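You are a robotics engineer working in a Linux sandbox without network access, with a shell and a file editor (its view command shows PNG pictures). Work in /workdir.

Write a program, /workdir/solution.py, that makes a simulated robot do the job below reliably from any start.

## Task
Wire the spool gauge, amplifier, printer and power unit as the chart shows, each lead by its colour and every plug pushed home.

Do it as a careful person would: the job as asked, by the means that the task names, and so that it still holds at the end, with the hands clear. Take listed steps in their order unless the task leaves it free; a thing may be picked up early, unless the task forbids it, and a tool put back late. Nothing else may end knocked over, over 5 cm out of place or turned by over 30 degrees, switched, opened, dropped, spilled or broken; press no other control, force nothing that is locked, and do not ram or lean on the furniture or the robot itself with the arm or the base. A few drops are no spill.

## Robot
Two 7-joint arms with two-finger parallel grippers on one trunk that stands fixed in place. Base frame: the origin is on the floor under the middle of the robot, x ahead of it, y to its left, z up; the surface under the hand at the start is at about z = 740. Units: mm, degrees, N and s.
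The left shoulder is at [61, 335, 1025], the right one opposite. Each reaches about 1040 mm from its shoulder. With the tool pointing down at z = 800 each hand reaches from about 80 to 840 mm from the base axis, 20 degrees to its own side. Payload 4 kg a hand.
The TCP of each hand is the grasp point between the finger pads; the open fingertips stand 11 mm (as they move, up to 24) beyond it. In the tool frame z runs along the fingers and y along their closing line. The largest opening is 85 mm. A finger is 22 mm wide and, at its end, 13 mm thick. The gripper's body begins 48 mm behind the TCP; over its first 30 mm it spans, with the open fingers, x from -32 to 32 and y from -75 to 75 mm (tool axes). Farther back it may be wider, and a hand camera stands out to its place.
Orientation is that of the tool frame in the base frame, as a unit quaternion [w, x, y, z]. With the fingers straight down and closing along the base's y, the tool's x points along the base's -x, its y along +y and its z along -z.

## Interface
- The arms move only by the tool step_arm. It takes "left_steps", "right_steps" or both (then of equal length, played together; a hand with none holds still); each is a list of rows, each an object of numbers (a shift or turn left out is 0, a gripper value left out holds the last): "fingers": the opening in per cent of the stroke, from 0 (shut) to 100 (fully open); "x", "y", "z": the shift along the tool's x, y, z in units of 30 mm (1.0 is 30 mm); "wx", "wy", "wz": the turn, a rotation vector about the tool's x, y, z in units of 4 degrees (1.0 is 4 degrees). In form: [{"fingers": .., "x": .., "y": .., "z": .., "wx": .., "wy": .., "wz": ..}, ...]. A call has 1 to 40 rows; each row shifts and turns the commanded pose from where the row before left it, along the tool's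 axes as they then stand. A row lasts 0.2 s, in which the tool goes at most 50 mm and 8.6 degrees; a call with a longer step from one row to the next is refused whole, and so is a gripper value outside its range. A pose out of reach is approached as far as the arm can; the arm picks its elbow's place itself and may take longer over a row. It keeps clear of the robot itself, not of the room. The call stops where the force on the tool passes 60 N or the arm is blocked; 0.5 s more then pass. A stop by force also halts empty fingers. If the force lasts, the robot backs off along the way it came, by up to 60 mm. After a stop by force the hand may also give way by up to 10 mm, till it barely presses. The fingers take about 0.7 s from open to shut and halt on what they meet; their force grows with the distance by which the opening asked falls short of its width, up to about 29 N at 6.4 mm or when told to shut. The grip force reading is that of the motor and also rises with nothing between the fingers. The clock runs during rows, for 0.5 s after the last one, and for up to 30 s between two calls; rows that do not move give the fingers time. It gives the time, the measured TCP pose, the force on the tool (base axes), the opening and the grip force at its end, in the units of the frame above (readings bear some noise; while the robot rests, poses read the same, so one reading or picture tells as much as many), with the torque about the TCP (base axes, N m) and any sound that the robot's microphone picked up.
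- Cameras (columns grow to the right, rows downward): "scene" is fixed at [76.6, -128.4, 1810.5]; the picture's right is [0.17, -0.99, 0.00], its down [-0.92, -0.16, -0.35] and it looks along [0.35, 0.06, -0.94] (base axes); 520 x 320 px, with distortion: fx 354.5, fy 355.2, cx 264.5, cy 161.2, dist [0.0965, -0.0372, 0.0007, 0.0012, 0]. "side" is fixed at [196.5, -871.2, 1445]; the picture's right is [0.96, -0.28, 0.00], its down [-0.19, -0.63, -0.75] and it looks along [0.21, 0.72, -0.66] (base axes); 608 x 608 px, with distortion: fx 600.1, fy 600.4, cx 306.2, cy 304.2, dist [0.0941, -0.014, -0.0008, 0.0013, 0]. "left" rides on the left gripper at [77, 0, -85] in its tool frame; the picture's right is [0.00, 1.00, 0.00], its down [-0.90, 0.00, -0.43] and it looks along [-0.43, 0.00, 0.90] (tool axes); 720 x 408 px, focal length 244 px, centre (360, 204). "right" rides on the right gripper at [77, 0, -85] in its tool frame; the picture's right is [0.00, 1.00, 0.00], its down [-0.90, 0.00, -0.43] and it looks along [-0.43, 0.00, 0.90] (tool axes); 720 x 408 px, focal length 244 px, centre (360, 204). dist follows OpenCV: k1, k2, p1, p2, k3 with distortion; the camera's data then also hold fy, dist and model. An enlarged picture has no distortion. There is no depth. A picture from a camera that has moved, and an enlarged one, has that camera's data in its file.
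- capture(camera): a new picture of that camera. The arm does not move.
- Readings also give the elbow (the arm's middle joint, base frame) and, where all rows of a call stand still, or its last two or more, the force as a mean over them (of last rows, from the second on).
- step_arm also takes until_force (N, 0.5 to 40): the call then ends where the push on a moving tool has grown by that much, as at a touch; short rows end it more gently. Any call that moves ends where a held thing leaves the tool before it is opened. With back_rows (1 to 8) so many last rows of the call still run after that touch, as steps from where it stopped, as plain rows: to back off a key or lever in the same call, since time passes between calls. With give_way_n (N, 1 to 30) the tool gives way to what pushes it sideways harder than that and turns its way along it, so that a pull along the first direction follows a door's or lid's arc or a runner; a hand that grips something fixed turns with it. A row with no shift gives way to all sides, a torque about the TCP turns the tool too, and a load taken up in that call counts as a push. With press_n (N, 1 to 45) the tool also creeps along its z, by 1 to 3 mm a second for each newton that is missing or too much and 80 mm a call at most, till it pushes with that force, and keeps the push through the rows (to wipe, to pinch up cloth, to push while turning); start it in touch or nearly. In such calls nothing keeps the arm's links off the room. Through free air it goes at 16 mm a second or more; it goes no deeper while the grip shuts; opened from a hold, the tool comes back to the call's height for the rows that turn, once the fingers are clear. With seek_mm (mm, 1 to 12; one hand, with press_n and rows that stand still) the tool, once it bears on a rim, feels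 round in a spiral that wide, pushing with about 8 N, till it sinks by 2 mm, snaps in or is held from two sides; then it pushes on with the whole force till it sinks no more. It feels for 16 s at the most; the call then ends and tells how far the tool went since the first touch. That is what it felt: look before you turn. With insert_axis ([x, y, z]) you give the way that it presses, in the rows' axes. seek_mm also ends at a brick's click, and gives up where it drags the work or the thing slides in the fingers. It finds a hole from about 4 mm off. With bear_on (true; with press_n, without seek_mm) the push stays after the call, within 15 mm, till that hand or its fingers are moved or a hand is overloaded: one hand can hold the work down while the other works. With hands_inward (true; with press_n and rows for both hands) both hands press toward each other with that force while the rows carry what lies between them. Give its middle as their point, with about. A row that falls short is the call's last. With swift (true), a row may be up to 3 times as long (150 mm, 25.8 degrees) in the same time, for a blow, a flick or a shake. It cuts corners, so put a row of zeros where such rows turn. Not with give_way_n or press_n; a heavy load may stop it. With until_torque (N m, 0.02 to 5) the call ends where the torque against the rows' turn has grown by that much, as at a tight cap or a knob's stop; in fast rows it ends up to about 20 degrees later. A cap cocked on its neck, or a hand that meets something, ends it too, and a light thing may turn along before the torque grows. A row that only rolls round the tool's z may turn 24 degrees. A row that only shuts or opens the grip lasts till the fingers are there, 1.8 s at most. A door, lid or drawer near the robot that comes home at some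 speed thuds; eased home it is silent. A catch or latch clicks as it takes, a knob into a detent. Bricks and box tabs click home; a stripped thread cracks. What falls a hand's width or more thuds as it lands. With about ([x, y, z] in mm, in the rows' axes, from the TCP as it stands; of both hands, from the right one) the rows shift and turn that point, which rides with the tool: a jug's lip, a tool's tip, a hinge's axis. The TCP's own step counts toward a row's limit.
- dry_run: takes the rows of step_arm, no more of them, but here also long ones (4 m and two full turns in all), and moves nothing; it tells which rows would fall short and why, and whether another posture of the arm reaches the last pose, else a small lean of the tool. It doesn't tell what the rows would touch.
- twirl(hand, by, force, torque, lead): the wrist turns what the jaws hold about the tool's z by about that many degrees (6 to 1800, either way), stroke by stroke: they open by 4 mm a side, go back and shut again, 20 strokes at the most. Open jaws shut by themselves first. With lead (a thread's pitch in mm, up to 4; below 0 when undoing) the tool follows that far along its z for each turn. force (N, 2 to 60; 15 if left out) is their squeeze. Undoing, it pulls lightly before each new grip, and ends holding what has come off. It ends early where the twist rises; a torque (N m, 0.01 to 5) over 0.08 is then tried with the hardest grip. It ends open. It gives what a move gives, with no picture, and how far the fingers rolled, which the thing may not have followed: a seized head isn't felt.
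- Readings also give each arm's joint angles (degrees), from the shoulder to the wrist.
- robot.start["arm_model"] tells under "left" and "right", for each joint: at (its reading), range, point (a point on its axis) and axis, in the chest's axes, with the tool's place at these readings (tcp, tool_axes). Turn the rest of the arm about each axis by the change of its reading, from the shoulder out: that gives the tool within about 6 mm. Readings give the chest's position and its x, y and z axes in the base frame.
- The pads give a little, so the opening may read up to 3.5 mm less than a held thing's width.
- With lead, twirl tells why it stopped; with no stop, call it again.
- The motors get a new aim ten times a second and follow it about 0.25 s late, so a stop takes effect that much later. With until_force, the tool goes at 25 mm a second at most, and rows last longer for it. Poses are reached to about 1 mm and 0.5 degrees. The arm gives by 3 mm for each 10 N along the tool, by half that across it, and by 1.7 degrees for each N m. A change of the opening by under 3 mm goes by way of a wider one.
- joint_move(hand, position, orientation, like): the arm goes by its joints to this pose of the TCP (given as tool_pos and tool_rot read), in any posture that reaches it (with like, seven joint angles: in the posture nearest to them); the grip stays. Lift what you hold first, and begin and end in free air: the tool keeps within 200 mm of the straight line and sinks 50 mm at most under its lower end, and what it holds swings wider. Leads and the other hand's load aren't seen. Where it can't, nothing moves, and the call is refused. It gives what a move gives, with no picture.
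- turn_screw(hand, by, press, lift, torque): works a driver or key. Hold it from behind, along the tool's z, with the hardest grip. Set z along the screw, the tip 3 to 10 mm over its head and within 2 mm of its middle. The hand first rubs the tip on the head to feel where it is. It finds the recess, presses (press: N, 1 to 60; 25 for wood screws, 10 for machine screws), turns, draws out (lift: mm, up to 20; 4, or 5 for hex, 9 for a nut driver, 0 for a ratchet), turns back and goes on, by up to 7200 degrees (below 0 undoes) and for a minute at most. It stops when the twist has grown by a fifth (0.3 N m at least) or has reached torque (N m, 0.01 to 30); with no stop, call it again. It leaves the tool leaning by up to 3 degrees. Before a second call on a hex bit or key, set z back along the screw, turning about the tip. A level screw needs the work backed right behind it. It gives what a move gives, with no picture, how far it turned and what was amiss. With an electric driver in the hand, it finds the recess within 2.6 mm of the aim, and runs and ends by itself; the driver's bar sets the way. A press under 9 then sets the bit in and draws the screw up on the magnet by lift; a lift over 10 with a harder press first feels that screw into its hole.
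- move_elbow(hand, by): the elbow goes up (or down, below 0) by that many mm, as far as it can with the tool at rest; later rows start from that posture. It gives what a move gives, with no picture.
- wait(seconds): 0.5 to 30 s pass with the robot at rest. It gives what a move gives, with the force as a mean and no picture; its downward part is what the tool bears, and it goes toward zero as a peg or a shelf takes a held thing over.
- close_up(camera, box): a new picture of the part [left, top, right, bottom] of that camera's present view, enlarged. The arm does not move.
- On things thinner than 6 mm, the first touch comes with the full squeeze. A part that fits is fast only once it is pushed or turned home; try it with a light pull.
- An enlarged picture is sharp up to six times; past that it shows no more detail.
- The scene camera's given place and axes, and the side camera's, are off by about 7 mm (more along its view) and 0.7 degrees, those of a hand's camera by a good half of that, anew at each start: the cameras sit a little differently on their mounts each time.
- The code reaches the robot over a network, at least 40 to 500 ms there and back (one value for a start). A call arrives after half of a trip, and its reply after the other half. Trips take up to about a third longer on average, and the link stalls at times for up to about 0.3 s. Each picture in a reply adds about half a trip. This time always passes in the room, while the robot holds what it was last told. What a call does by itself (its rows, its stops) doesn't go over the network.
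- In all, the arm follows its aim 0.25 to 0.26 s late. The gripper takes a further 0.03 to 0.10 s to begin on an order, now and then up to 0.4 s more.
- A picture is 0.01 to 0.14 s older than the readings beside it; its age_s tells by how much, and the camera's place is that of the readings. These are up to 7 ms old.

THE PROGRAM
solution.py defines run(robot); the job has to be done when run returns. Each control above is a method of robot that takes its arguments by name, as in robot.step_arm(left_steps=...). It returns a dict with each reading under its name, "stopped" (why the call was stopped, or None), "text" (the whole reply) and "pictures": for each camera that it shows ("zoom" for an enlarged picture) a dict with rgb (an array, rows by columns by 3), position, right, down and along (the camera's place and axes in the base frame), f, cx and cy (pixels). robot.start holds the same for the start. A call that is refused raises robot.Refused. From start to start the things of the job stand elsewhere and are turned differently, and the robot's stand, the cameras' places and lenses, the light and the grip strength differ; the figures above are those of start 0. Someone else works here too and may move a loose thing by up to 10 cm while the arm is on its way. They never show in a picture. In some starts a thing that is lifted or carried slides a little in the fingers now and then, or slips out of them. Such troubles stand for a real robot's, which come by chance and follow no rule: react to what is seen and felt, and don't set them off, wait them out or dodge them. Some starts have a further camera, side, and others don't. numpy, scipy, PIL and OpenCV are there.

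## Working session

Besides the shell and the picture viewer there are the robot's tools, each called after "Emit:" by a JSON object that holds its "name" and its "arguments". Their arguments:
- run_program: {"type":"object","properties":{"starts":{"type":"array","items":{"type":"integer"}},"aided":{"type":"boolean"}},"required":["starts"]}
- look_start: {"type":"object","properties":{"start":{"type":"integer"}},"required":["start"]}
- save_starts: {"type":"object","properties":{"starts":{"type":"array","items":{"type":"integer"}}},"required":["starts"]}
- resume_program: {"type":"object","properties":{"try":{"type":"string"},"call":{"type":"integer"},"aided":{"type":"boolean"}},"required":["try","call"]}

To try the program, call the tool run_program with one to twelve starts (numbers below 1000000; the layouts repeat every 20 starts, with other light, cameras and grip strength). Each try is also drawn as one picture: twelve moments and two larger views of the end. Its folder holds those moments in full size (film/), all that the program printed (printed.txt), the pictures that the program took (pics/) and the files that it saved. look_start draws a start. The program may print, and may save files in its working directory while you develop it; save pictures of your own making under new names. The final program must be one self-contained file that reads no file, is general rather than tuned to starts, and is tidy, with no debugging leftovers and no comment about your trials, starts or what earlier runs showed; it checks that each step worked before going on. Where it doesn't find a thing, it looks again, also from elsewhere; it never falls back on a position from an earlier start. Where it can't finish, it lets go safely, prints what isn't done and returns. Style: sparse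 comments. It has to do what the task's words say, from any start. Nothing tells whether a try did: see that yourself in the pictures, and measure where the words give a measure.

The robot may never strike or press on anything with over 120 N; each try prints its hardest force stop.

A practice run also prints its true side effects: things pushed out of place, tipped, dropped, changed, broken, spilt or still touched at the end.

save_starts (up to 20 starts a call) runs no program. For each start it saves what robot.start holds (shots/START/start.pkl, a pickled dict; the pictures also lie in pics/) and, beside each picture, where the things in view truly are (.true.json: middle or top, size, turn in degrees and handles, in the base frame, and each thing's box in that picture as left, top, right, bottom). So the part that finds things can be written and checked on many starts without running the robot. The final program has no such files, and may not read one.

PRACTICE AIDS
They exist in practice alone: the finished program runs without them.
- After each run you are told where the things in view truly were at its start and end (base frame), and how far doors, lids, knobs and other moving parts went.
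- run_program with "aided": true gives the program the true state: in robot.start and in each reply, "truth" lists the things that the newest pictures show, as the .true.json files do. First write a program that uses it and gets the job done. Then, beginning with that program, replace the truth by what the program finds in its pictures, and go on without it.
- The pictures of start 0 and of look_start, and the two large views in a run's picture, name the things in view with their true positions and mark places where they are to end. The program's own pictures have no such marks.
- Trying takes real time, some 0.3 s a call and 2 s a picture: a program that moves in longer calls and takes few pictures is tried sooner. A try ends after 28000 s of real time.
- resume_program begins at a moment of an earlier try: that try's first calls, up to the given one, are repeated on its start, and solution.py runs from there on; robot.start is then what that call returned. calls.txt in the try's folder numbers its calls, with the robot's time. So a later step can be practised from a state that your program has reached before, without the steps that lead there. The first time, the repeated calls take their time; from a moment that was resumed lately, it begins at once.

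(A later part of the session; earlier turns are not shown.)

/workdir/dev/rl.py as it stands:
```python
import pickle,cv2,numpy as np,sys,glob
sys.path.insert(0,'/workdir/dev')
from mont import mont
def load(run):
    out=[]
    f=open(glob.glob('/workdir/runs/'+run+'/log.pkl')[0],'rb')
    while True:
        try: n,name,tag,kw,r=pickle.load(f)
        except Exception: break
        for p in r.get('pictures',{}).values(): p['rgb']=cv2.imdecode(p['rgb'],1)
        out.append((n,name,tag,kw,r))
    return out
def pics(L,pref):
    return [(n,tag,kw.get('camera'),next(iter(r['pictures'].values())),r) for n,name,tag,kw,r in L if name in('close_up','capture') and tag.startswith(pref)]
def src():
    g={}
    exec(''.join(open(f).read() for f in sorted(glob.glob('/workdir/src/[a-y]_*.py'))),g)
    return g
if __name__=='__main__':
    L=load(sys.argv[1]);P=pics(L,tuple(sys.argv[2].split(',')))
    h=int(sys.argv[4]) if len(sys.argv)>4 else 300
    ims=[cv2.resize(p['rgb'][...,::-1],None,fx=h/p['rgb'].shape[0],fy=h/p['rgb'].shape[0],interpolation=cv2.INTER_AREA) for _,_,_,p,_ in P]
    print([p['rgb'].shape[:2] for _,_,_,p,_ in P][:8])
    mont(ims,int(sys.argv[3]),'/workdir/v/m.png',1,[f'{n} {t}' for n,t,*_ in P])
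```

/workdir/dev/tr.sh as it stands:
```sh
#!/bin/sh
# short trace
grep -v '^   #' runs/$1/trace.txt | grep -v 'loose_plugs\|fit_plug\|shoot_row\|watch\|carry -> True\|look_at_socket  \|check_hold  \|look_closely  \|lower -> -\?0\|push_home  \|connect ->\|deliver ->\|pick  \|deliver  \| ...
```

```bash
cd /workdir && dev/tr.sh 008_start1 | grep -v 'check_hold\|look_at_socket\|finger_lift -> 0\|put_down ->' | head -230
```

```text
. [3 29s] find_units 
.. feel_table -> 740.2
.. calibrate -> (<[[589.6, -104.2, 780.5], [589.4, 176.0, 780.5], [589.5, -335.1, 780.5], [589.3, -456.4, 780.5]] h-0.00 (np.flo
. [37 77s] draw_out <yellow [397.1 374.1 747.7] h90 s1.01> (gauge B)
.. look_closely -> (<yellow [396.8 372.8 747.9] h93 p1.4 s0.99> )
.. pick -> <l hold [-5.1 0. 19.8] lt7.8>
.. [43 88s] put_down <l hold [-5.1 0. 19.8] lt7.8> [394.6 435.8 740.2] 70.0 65.0
. draw_out -> True
. [51 100s] draw_out <green [445.1 366.1 747.7] h100 s1.04> (gauge C)
.. look_closely -> (<green [445.7 363.3 747.9] h99 p1.2 s0.96> )
.. pick -> <l hold [-3.6 0. 19.7] lt8.1>
.. [57 111s] put_down <l hold [-3.6 0. 19.7] lt8.1> [444.6 435.8 740.2] 70.0 65.0
. draw_out -> True
. [71 131s] draw_out <blue [304.6 52.1 747.7] h90 s1.05> (gauge D)
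.. look_closely -> (<blue [305.8 55. 748.1] h89 p1.4 s0.95> )
... lower -> 1.1
.. pick -> <l hold [-4.1 0. 20.1] lt7.5>
.. [77 144s] put_down <l hold [-4.1 0. 20.1] lt7.5> [304.6 435.8 740.2] 70.0 65.0
. draw_out -> True
. [91 165s] draw_out <white [ 363.8 -395.4 746.2] h-90 s1.05> (printer DATA)
.. look_closely -> (<white [ 367.2 -396.3 747. ] h-89 p2.8 s0.76> )
.. pick -> <r hold [-3.5 0. 20.4] lt8.2>
.. [97 178s] put_down <r hold [-3.5 0. 20.4] lt8.2> [ 364.5 -654.2 740.2] -70.0 65.0
. draw_out -> True
. [111 199s] draw_out <red [552.1 258.3 747.7] h85 s1.05> (gauge A)
.. [111 199s] shift_lead <red [552.1 258.3 747.7] h85 s1.05>
... [111 199s] tow red array(22, 3) 400
... tow -> False
... [111 199s] rake array(30, 3)
.... lower -> 1.0
... rake -> True
. draw_out -> False
. [128 226s] draw_out <red [482.6 249.1 747.7] h115 s1.05> (gauge A)
.. look_closely -> (<red [483.3 249.7 748.1] h113 p1.2 s0.99> )
.. pick -> <l hold [-4.2 0. 19.6] lt8.1>
.. [134 239s] put_down <l hold [-4.2 0. 19.6] lt8.1> [484.6 435.8 740.2] 70.0 65.0
. draw_out -> True
. [148 260s] draw_out <black [ 541.3 -528.2 746.8] h-90 s0.83> (power unit 12 V)
.. look_closely -> (<black [ 542.6 -525.6 746.8] h-90 p2.3 s0.73> )
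.. pick -> <r hold [-3.6 0. 20.3] lt7.8>
.. [154 273s] put_down <r hold [-3.6 0. 20.3] lt7.8> [ 494.5 -654.2 740.2] -70.0 65.0
. draw_out -> True
. [162 285s] draw_out <green [449.6 327.8 747.7] h95 s1.04> (gauge C)
.. look_closely -> (<green [449.3 326. 747.8] h96 p1.1 s0.97> )
.. finger_lift -> 4.0
.. pick -> <l hold [-3.4 0. 23.2] lt8.0>
.. [168 297s] put_down <l hold [-3.4 0. 23.2] lt8.0> [439.6 435.8 740.2] 70.0 65.0
. draw_out -> True
. [176 309s] connect <green [ 520.3 -109. 747.7] h-75 s1.03> (amplifier 1)
.. look_closely -> (<green [ 517.9 -102.7 748.4] h-72 p2.1 s0.91> )
.. finger_lift -> 4.0
... lower -> 7.5
.. pick -> None
. [187 326s] connect <green [ 519.6 -107.5 747.7] h-75 s1.04> (amplifier 1)
.. [187 326s] shift_lead <green [ 519.6 -107.5 747.7] h-75 s1.04>
... [187 326s] tow green array(22, 3) 400
.... lower -> 1.4
... tow -> True
. [198 345s] connect <black [ 514.5 -192. 746.8] h85 s0.89> (amplifier 12 V)
.. look_closely -> (<black [ 512.4 -192.1 746.6] h87 p1.8 s0.80> )
.. pick -> <r hold [-4.3 0. 21.2] lt8.4>
. [216 375s] connect <green [474.1 -45.4 747.7] h-60 s1.04> (amplifier 1)
.. look_closely -> (<green [471.8 -43.5 749.1] h-60 p2.4 s0.90> )
.. finger_lift -> 4.0
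... lower -> 4.6
.. pick -> None
. [227 391s] connect <green [474.1 -48.2 747.7] h-65 s1.03> (amplifier 1)
.. [227 391s] shift_lead <green [474.1 -48.2 747.7] h-65 s1.03>
... [227 391s] tow green array(74, 3)
... tow -> True
. [241 415s] connect <green [470.3 16.8 747.7] h-75 s1.05> (amplifier 1)
.. look_closely -> (<green [468.2 19.4 748.1] h-74 p1.3 s0.97> )
.. finger_lift -> 4.0
.. pick -> <l hold [-3. 0. 23.5] lt8.2>
. [259 445s] connect <red [460.3 -74.9 747.7] h-85 s1.04> (amplifier 2)
.. look_closely -> (<red [458.7 -77.2 748.6] h-86 p2.5 s0.98> )
.. pick -> <r hold [-3.8 0. 19.4] lt7.9>
. [277 476s] connect <yellow [ 418.3 -105.4 747.7] h-85 s1.02> (amplifier 4)
.. look_closely -> (<yellow [ 418.5 -108.1 748.1] h-86 p2.3 s1.00> )
.. pick -> <r hold [-3.6 0. 19.3] lt8.0>
. [296 508s] connect <white [ 347. -190.4 746.2] h85 s1.05> (amplifier DATA)
.. look_closely -> (<white [ 346.5 -194.5 747.1] h85 p2.8 s0.79> )
.. pick -> <r hold [-4. 0. 20.5] lt7.6>
. [314 539s] connect <blue [ 295.8 -115.2 747.7] h-90 s1.05> (amplifier 3)
.. look_closely -> (<blue [ 296.8 -113.7 748.5] h-88 p2.3 s0.96> )
.. pick -> <r hold [-3.6 0. 18.9] lt8.0>
. [333 571s] connect <blue [300.1 351.1 747.7] h105 s1.05> (gauge D)
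.. look_closely -> (<blue [301.7 349.1 747.9] h102 p1.3 s0.95> )
.. pick -> <l hold [-3.7 0. 18.9] lt8.0>
... push_home -> False
. [359 634s] connect <white [ 354.5 -547.9 746.2] h-100 s1.05> (printer DATA)
.. look_closely -> (<white [ 356.9 -546.2 747. ] h-100 p2.8 s0.77> )
.. pick -> <r hold [-3.2 0. 20.3] lt7.9>
. [377 665s] connect <green [424.6 509.6 747.7] h100 s0.99> (gauge C)
.. look_closely -> (<green [428.1 514.5 747.2] h94 p-0.8 s0.61> )
.. pick -> None
. [393 699s] connect <green [428.4 505.8 747.7] h105 s1.05> (gauge C)
.. [393 699s] shift_lead <green [428.4 505.8 747.7] h105 s1.05>
... [393 699s] tow green array(74, 3)
.... lower -> 3.3
... tow -> True
. [403 715s] connect <green [428.4 505.8 747.7] h105 s1.05> (gauge C)
.. look_closely -> (<green [430.8 508.2 747.2] h98 p-1.9 s0.67> )
.. pick -> <l hold [-3.5 0. 18.6] lt7.9>
... [411 730s] put_down <l hold [-3.5 0. 18.6] lt7.9> [479.6 150.8 740.2]
.... lower -> 10.8
. [420 742s] connect <green [481.3 146.6 747.7] h155 s0.99> (gauge C)
.. [420 742s] shift_lead <green [481.3 146.6 747.7] h155 s0.99>
... [420 742s] tow green array(74, 3)
.... lower -> 3.2
... tow -> True
. [430 756s] connect <green [478.8 132.8 747.7] h-180 s0.99> (gauge C)
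.. [430 756s] shift_lead <green [478.8 132.8 747.7] h-180 s0.99>
... [430 756s] tow green array(36, 3)
.... lower -> 3.0
... tow -> True
. [440 772s] connect <green [477.6 137.1 747.7] h-175 s0.99> (gauge C)
.. [440 772s] shift_lead <green [477.6 137.1 747.7] h-175 s0.99>
... [440 772s] tow green array(35, 3)
... tow -> True
. [451 790s] connect <green [513.8 152.5 747.7] h-165 s0.99> (gauge C)
.. [451 790s] shift_lead <green [513.8 152.5 747.7] h-165 s0.99>
... [451 790s] tow green array(34, 3)
.... lower -> 3.8
... tow -> True
. [461 805s] connect <green [513.8 153.3 747.7] h-170 s1.00> (gauge C)
.. [461 805s] shift_lead <green [513.8 153.3 747.7] h-170 s1.00>
... [461 805s] tow green array(35, 3)
.... lower -> 3.2
... tow -> True
. [471 820s] connect <yellow [384.6 326.6 747.7] h90 s1.01> (gauge B)
.. look_closely -> (<yellow [384.8 325.7 747.8] h92 p1.4 s1.00> )
.. pick -> <l hold [-5. 0. 19.] lt7.9>
. [489 850s] connect <black [ 489.5 -618.4 746.8] h-75 s0.98> (power unit 12 V)
.. look_closely -> (<black [ 489. -615.8 747.1] h-77 p2.6 s0.78> )
.. pick -> <r hold [-3.3 0. 19.8] lt8.1>
. [507 879s] connect <red [477.1 428.6 747.7] h80 s1.04> (gauge A)
.. look_closely -> (<red [476.4 423.7 748.2] h78 p1.0 s0.99> )
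.. pick -> <l hold [-4.1 0. 18.9] lt8.0>
. [525 908s] connect <green [513.8 153.3 747.7] h-170 s0.99> (gauge C)
.. [525 908s] shift_lead <green [513.8 153.3 747.7] h-170 s0.99>
... [525 908s] tow green array(14, 3)
... tow -> False
. [528 910s] connect <green [511.3 264.5 747.7] h-75 s0.53> (gauge C)
.. look_closely -> (<green [507.4 267.5 747.5] h92 p0.8 s0.52> )
.. look_closely -> (<green [508.3 268.4 747.7] h96 p0.2 s0.52> )
.. finger_lift -> None
.. [534 922s] shift_lead <green [508.3 268.4 747.7] h96 p0.2 s0.52>
... [534 922s] tow green array(35, 3)
.... lower -> 11.8
... tow -> True
. [544 938s] connect <green [510.8 276.8 747.7] h120 s0.51> (gauge C)
.. [544 938s] shift_lead <green [510.8 276.8 747.7] h120 s0.51>
... [544 938s] tow green array(36, 3)
.... lower -> 1.2
... tow -> True
. [554 952s] connect <green [520.1 266.5 747.7] h-80 s0.52> (gauge C)
.. look_closely -> (<green [521.4 265.7 747.8] h105 p0.7 s0.56> )
.. [557 957s] shift_lead <green [521.4 265.7 747.8] h-255 p0.7 s0.56>
... [557 957s] tow green array(5, 3) 400
... tow -> False
... [557 957s] rake array(5, 3)
.... lower -> 32.6
... rake -> True
. [567 970s] connect <green [519.6 272.3 747.7] h80 s0.48> (gauge C)
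.. look_closely -> (<green [516.4 268.4 747.4] h87 p-1.7 s0.49> )
.. finger_lift -> None
.. [570 975s] shift_lead <green [516.4 268.4 747.4] h87 p-1.7 s0.49>
... [570 975s] tow green array(36, 3)
.... lower -> 5.0
... tow -> True
. [580 989s] connect <green [519.6 272.3 747.7] h80 s0.46> (gauge C)
.. look_closely -> (<green [516.6 266.2 747.4] h86 p-1.4 s0.49> )
.. finger_lift -> None
.. [583 993s] shift_lead <green [516.6 266.2 747.4] h86 p-1.4 s0.49>
... [583 993s] tow green array(36, 3)
... tow -> True
. [594 1012s] connect <green [488.6 97.6 747.7] h-155 s0.74> (gauge C)
.. [594 1012s] shift_lead <green [488.6 97.6 747.7] h-155 s0.74>
... [594 1012s] tow green array(34, 3)
.... lower -> 25.0
... tow -> True
end 602 1025.0 cpu 98.831226111
```

View /workdir/runs/008_start1/film.png

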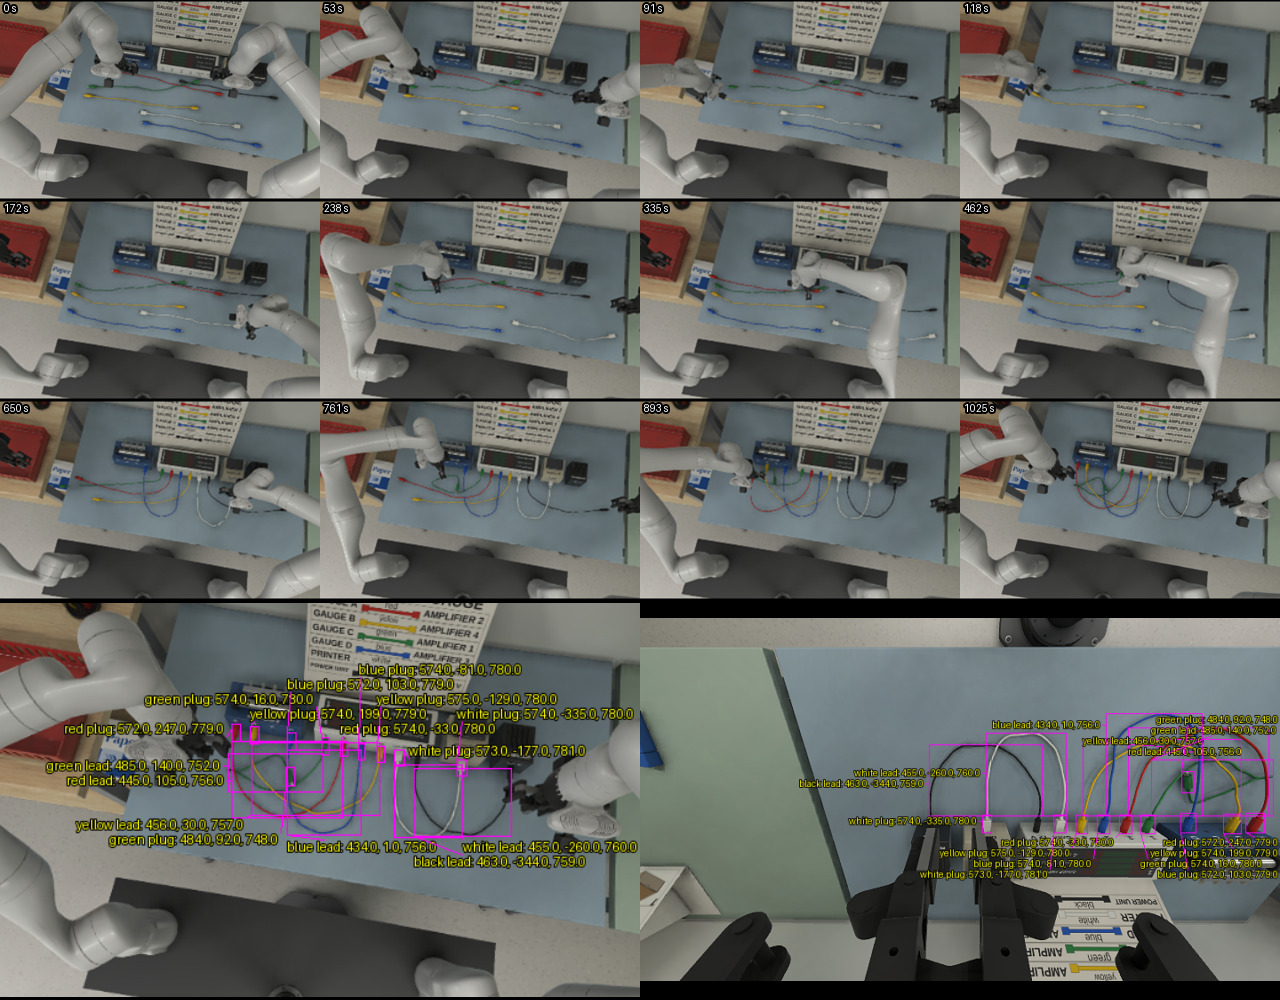

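```bash
cd /workdir && cat dev/top.py; python3 dev/top.py 008_start1 30 470 3 1
```

```text
"""python3 dev/top.py RUN from to [cols] [every] : top-down mosaics of the watch pictures"""
import sys; sys.path.insert(0,'/workdir/dev')
from rl import *
run=sys.argv[1];a,b=int(sys.argv[2]),int(sys.argv[3]);cols=int(sys.argv[4]) if len(sys.argv)>4 else 3
every=int(sys.argv[5]) if len(sys.argv)>5 else 1
g=src();L=load(run)
sv,fixes=pickle.load(open(f'/workdir/runs/{run}/cal.pkl','rb'))
st=g['Station'](sv['middles'],sv['heading'])
P=[p for p in pics(L,('watch',)) if a<=p[0]<=b]
pairs=[(p,q) for p,q in zip(P,P[1:]) if p[2]=='left' and q[2]=='right' and q[0]==p[0]+1][::every]
step=1.9 if cols>2 else 1.3
x,y=np.meshgrid(np.arange(sv['middles']['amplifier'][0]+50,sv['middles']['amplifier'][0]-380,-step),np.arange(560,-640,-step),indexing='ij')
grid=np.stack([x,y,0*x+746],-1)
ims=[];labs=[]
for p,q in pairs:
    o=[]
    for r in (p,q):
        v=g['View'](r[3],fixes[r[2]]); o.append((v.sample(v.rgb,grid)*v.shows(grid)[...,None],np.linalg.norm(grid-v.position,axis=-1)+1e4*~v.shows(grid)))
    ims.append(np.where((o[0][1]<o[1][1])[...,None],o[0][0],o[1][0])[...,::-1].astype(np.uint8).copy());labs.append(str(q[0]))
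mont(ims,cols,'/workdir/v/m.png',1,labs)
print(len(ims))
39
```

View /workdir/v/m.png

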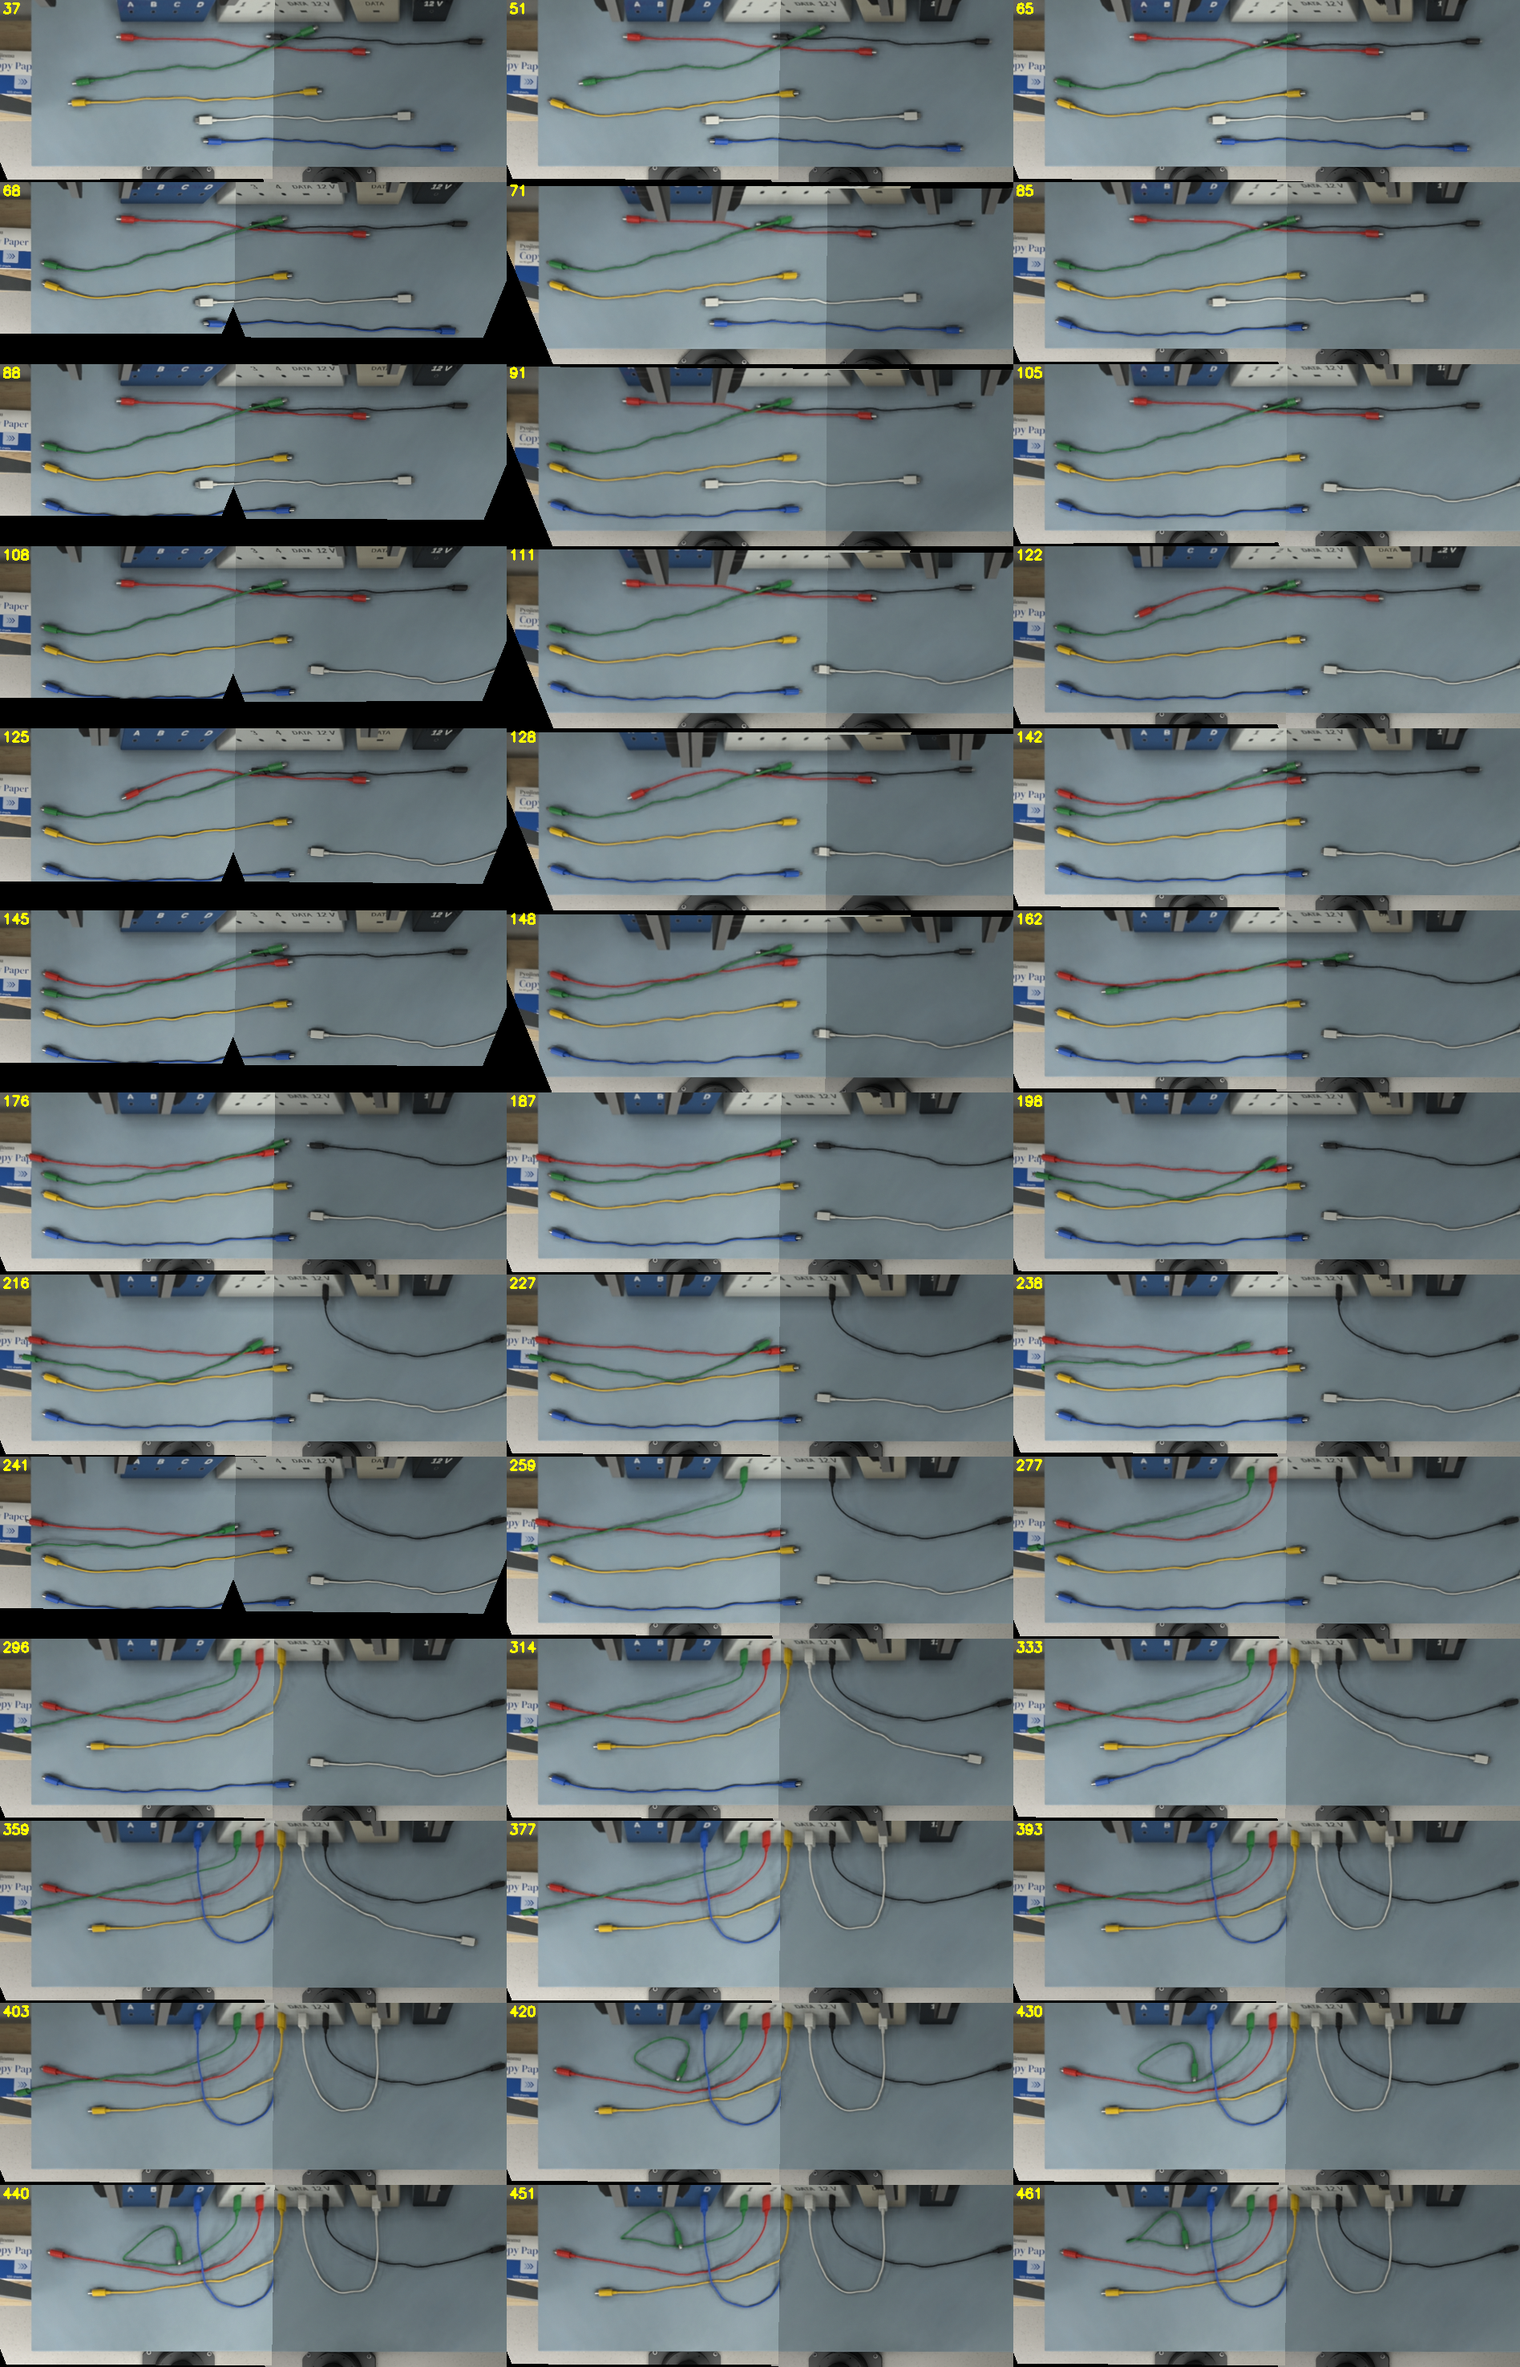

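```bash
cd /workdir && dev/tr.sh 008_start4 | grep -v 'check_hold\|look_at_socket\|finger_lift -> 0\|put_down \|look_closely\|draw_out -> True\|pick -> <' | head -130; python3 dev/top.py 008_start4 30 600 3 2
```

```text
. [3 32s] find_units 
.. feel_table -> 740.2
.. calibrate -> (<[[589.5, -4.9, 780.5], [588.9, 275.3, 780.5], [590.2, -235.0, 780.5], [590.6, -355.4, 780.5]] h0.13 (np.float6
. [38 87s] draw_out <red [442.5 348. 747.7] h100 s1.05> (gauge A)
. [52 113s] draw_out <yellow [352.2 462.3 747.7] h90 s0.98> (gauge B)
. [66 139s] draw_out <green [574. 429.5 747.7] h85 s1.01> (gauge C)
.. [66 139s] shift_lead <green [574. 429.5 747.7] h85 s1.01>
... [66 139s] tow green array(22, 3) 400
... tow -> False
... [66 139s] rake array(30, 3)
.... lower -> 1.7
... rake -> True
. draw_out -> False
. [76 157s] draw_out <green [560.6 408.8 747.7] h50 s1.05> (gauge C)
.. [76 157s] shift_lead <green [560.6 408.8 747.7] h50 s1.05>
... [76 157s] tow green array(22, 3) 400
.... lower -> 1.0
... tow -> True
. draw_out -> False
. [87 176s] draw_out <green [482.4 382.3 747.7] h75 s1.05> (gauge C)
. [101 202s] draw_out <blue [308.9 259.5 747.7] h95 s1.05> (gauge D)
.. finger_lift -> 4.0
. [116 232s] draw_out <black [ 397.9 -410.3 746.8] h-95 s0.97> (power unit 12 V)
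. [130 258s] draw_out <white [ 390.8 -258.6 746.2] h-95 s1.05> (printer DATA)
. [145 293s] draw_out <black [ 347.4 -280. 746.8] h105 s0.85> (power unit 12 V)
.. finger_lift -> 4.0
. [160 325s] connect <green [525.7 -3.8 747.7] h-80 s1.04> (amplifier 1)
.. finger_lift -> 4.0
. [178 359s] connect <red [490.7 -4.6 747.7] h-85 s1.04> (amplifier 2)
. [196 399s] connect <white [402.2 -85.3 746.2] h75 s1.05> (amplifier DATA)
. [214 434s] connect <black [375.9 599.9 746.8] h-100 s0.51> (amplifier 12 V)
. [226 454s] connect <yellow [342. -3. 747.7] h-95 s1.04> (amplifier 4)
.. finger_lift -> None
.. [229 461s] shift_lead <yellow [343.7 -3.9 748.1] h-94 p1.5 s1.04>
... [229 461s] tow yellow array(74, 3)
... tow -> True
. [241 488s] connect <black [402.7 688.9 746.8] h-180 s0.46> (amplifier 12 V)
. [249 509s] connect <black [390.2 599.9 746.8] h-120 s0.48> (amplifier 12 V)
. [262 532s] connect <black [578.1 608.3 746.8] h-90 s0.70> (amplifier 12 V)
. [274 553s] connect <black [ 318.1 -480.5 746.8] h-90 s1.02> (power unit 12 V)
. [292 586s] connect <black [517.2 691.9 746.8] h170 s0.58> (amplifier 12 V)
. [300 606s] connect <black [ 553.5 -360.8 746.8] h80 s0.51> (amplifier 12 V)
.. [300 606s] shift_lead <black [ 553.5 -360.8 746.8] h80 s0.51>
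... [300 606s] tow black array(22, 3) 400
... tow -> True
. [314 633s] connect <black [ 525.8 -367.3 746.8] h70 s0.56> (amplifier 12 V)
.. [317 639s] shift_lead <black [ 531.5 -336.1 747. ] h176 p-0.4 s0.45>
... [317 639s] tow black array(10, 3) 400
... tow -> False
... [317 639s] rake array(10, 3)
... rake -> True
. [330 661s] connect <black [ 523.5 -363.3 746.8] h85 s0.64> (amplifier 12 V)
.. finger_lift -> 4.0
.. pick -> None
. [351 694s] connect <yellow [360.6 48.8 747.7] h-85 s1.05> (amplifier 4)
. [375 737s] connect <blue [322. -15.3 747.7] h-90 s1.05> (amplifier 3)
. [400 782s] connect <blue [304.7 447.7 747.7] h100 s1.04> (gauge D)
. [424 825s] connect <white [ 356.8 -469.9 746.2] h-110 s1.05> (printer DATA)
. [448 870s] connect <green [480.3 558.3 747.7] h85 s1.05> (gauge C)
. [472 911s] connect <yellow [347.4 358.3 747.7] h75 s1.05> (gauge B)
. [496 952s] connect <red [439.5 535.5 747.7] h85 s1.05> (gauge A)
. [520 993s] fetch_lost_end black
.. [520 993s] tow black []
.. tow -> False
. [523 997s] connect <black [375.9 599.9 746.8] h-100 s0.54> (amplifier 12 V)
. [535 1016s] fetch_lost_end black
.. [535 1016s] tow black []
.. tow -> False
. [538 1019s] connect <black [375.9 599.9 746.8] h-100 s0.53> (amplifier 12 V)
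. [550 1038s] fetch_lost_end black
.. [550 1038s] tow black []
.. tow -> False
. [553 1042s] connect <black [374.7 599.9 746.8] h-100 s0.52> (amplifier 12 V)
. [565 1061s] connect <black [579.4 601.8 746.8] h-95 s0.84> (amplifier 12 V)
. [577 1080s] fetch_lost_end black
.. [577 1080s] tow black []
.. tow -> False
. [580 1084s] connect <black [375.4 599.9 746.8] h-100 s0.54> (amplifier 12 V)
end 586 1096.7 cpu 107.647458519
35
```

View /workdir/v/m.png

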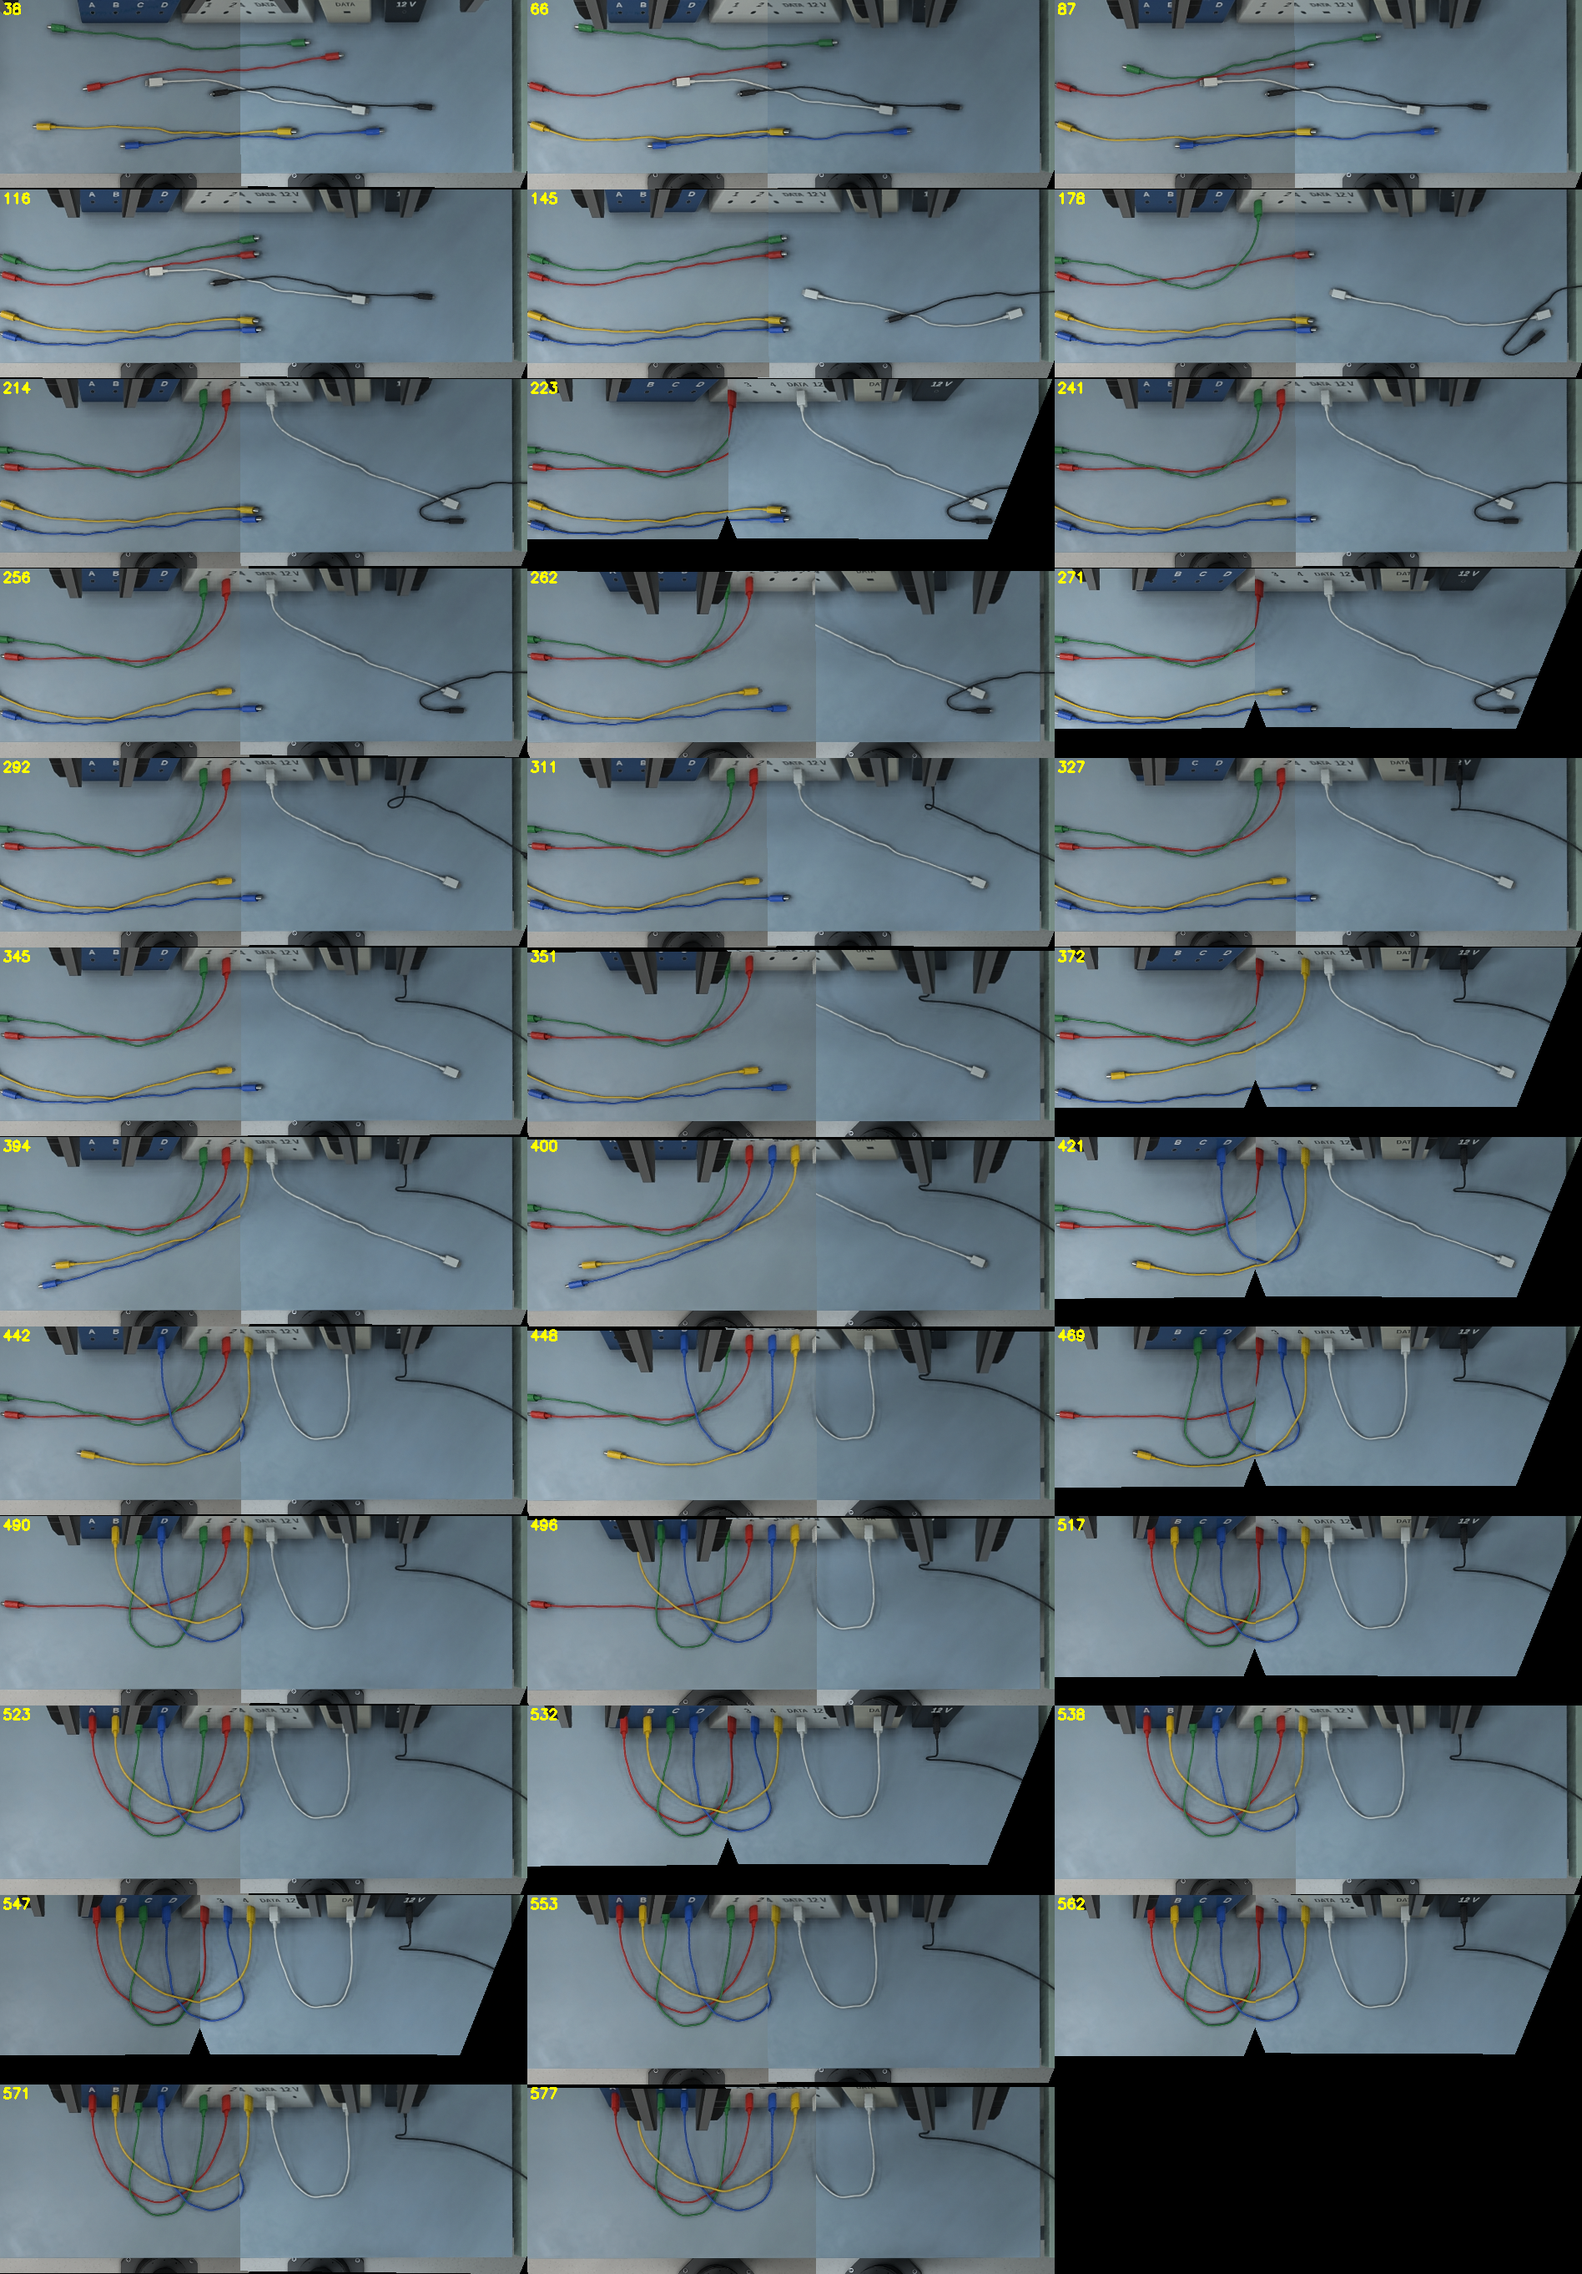

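```bash
cd /workdir && grep -h 'table_outline' runs/008_*/trace.txt | sed 's/np.float64//g'; dev/tr.sh 008_start14 | grep -v 'check_hold\|look_at_socket\|finger_lift -> 0\|look_closely\|draw_out -> True\|pick -> <\|put_down ->' | head -70; python3 dev/top.py 008_start14 30 330 3 2
```

```text
..   table_outline -> (-337.5 -598.8 595.0)
..   table_outline -> (-341.2 -597.5 628.8)
..   table_outline -> (-346.2 -600.0 685.0)
..   table_outline -> (-340.0 -598.8 591.2)
..   table_outline -> (-343.8 -601.2 590.0)
..   table_outline -> (-342.5 -596.2 607.5)
..   table_outline -> (-336.2 -588.8 686.2)
..   table_outline -> (-345.0 -601.2 590.0)
..   table_outline -> (-341.2 -600.0 580.0)
..   table_outline -> (-340.0 -593.8 686.2)
. [5 33s] find_units 
.. feel_table -> 740.2
.. calibrate -> (<[[639.7, -204.3, 780.6], [639.7, 76.2, 780.6], [639.4, -435.2, 780.6], [638.9, -556.5, 780.6]] h-0.04 (np.floa
. [40 82s] draw_out <red [518.7 251.6 747.8] h95 s1.05> (gauge A)
... lower -> 2.4
.. [46 93s] put_down <l hold [-3.5 0. 20.6] lt7.9> [520. 335.8 740.3] 70.0 65.0
. [54 105s] draw_out <yellow [494.9 174.6 747.8] h75 s1.02> (gauge B)
.. finger_lift -> 4.0
... lower -> 1.2
.. [60 116s] put_down <l hold [-3.5 0. 24.3] lt7.8> [480. 345.8 740.3] 70.0 65.0
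. [68 128s] draw_out <green [488.1 61.6 747.8] h75 s1.05> (gauge C)
.. [74 139s] put_down <l hold [-4.3 0. 18.6] lt8.1> [435. 355.9 740.3] 70.0 65.0
. [82 153s] draw_out <blue [334.7 -90.3 747.8] h125 s1.05> (gauge D)
.. [89 165s] put_down <r hold [-3.5 0. 19.7] lt8.1> [340. 335.9 740.3] 70.0 65.0
. [97 181s] draw_out <white [ 539.9 -631.2 746.3] h-90 s1.05> (printer DATA)
.. [103 194s] put_down <r hold [-2.6 0. 20.7] lt7.8> [ 539.3 -754.2 740.3] -70.0 65.0
... lower -> -1.2
. [111 206s] draw_out <black [ 469.4 -584.1 746.9] h-105 s0.82> (power unit 12 V)
.. finger_lift -> 4.0
... lower -> 1.0
.. [117 218s] put_down <r hold [-3.6 0. 24.9] lt7.9> [ 469.3 -754.1 740.3] -70.0 65.0
. [125 230s] draw_out <red [522.4 187.1 747.8] h90 s1.05> (gauge A)
.. [131 242s] put_down <l hold [-3.6 0. 20. ] lt7.9> [525. 335.8 740.3] 70.0 65.0
. [139 255s] draw_out <black [ 481.4 -631.9 746.9] h-100 s0.90> (power unit 12 V)
.. finger_lift -> 4.0
.. [145 267s] put_down <r hold [-2.6 0. 23.4] lt7.9> [ 479.3 -754.2 740.3] -70.0 65.0
. [153 279s] connect <red [ 556.7 -216.7 747.8] h-75 s1.04> (amplifier 2)
. [171 316s] connect <black [ 527.9 -303.2 746.9] h70 s0.75> (amplifier 12 V)
.. [180 327s] shift_lead <black [ 510.8 -341.6 746.7] h71 p-0.6 s0.52>
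... [180 327s] tow black array(74, 3)
... tow -> True
. [192 348s] connect <black [ 540.3 -358.7 746.9] h80 s0.80> (amplifier 12 V)
.. finger_lift -> None
.. [195 353s] shift_lead <black [ 535.7 -368.1 746.5] h80 p-1.1 s0.60>
... [195 353s] tow black array(74, 3)
... tow -> True
. [212 380s] draw_out <white [ 507. -442.9 746.3] h65 s1.05> (printer DATA)
.. finger_lift -> None
.. [215 386s] shift_lead <white [ 504.9 -444.7 747. ] h66 p2.5 s0.77>
... [215 386s] tow white array(21, 3)
... tow -> True
. draw_out -> False
. [232 412s] connect <black [586.6 474.5 746.9] h-170 s0.66> (amplifier 12 V)
. [249 436s] draw_out <white [ 467. -487.9 746.3] h55 s1.05> (printer DATA)
.. [255 448s] put_down <r hold [-4.2 0. 21.1] lt7.9> [ 429.3 -754.1 740.3] -70.0 65.0
. [269 471s] connect <black [627.1 488.7 746.9] h0 s0.75> (amplifier 12 V)
. [277 481s] connect <black [286.1 39.2 746.9] h-75 s0.58> (amplifier 12 V)
. [289 500s] connect <black [625.6 434.5 746.9] h-105 s0.57> (amplifier 12 V)
. [300 515s] connect <white [425.8 401.1 746.3] h-90 s0.46> (amplifier DATA)
. [314 533s] connect <blue [ 403.4 -205.1 747.8] h-85 s1.05> (amplifier 3)
.. finger_lift -> None
.. [317 539s] shift_lead <blue [ 404.1 -202.2 748.7] h-85 p2.5 s0.98>
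... [317 539s] tow blue array(74, 3)
... tow -> True
. [335 571s] connect <blue [ 399.2 -148.9 747.8] h-80 s1.05> (amplifier 3)
.. finger_lift -> 4.0
. [360 615s] connect <green [ 378.9 -191.8 747.8] h-100 s1.05> (amplifier 1)
.. finger_lift -> None
.. [363 621s] shift_lead <green [ 381.6 -190.5 748.8] h-98 p2.2 s0.96>
... [363 621s] tow green array(74, 3)
.... lower -> 4.1
... tow -> True
. [380 647s] connect <green [ 380.9 -192.3 747.8] h-100 s1.05> (amplifier 1)
.. finger_lift -> None
.. [383 653s] shift_lead <green [ 381.7 -190.5 748.8] h-99 p2.3 s0.96>
... [383 653s] tow green array(74, 3)
.... lower -> 3.1
... tow -> True
. [399 679s] connect <green [ 380.9 -191.8 747.8] h-100 s1.04> (amplifier 1)
.. finger_lift -> None
17
```

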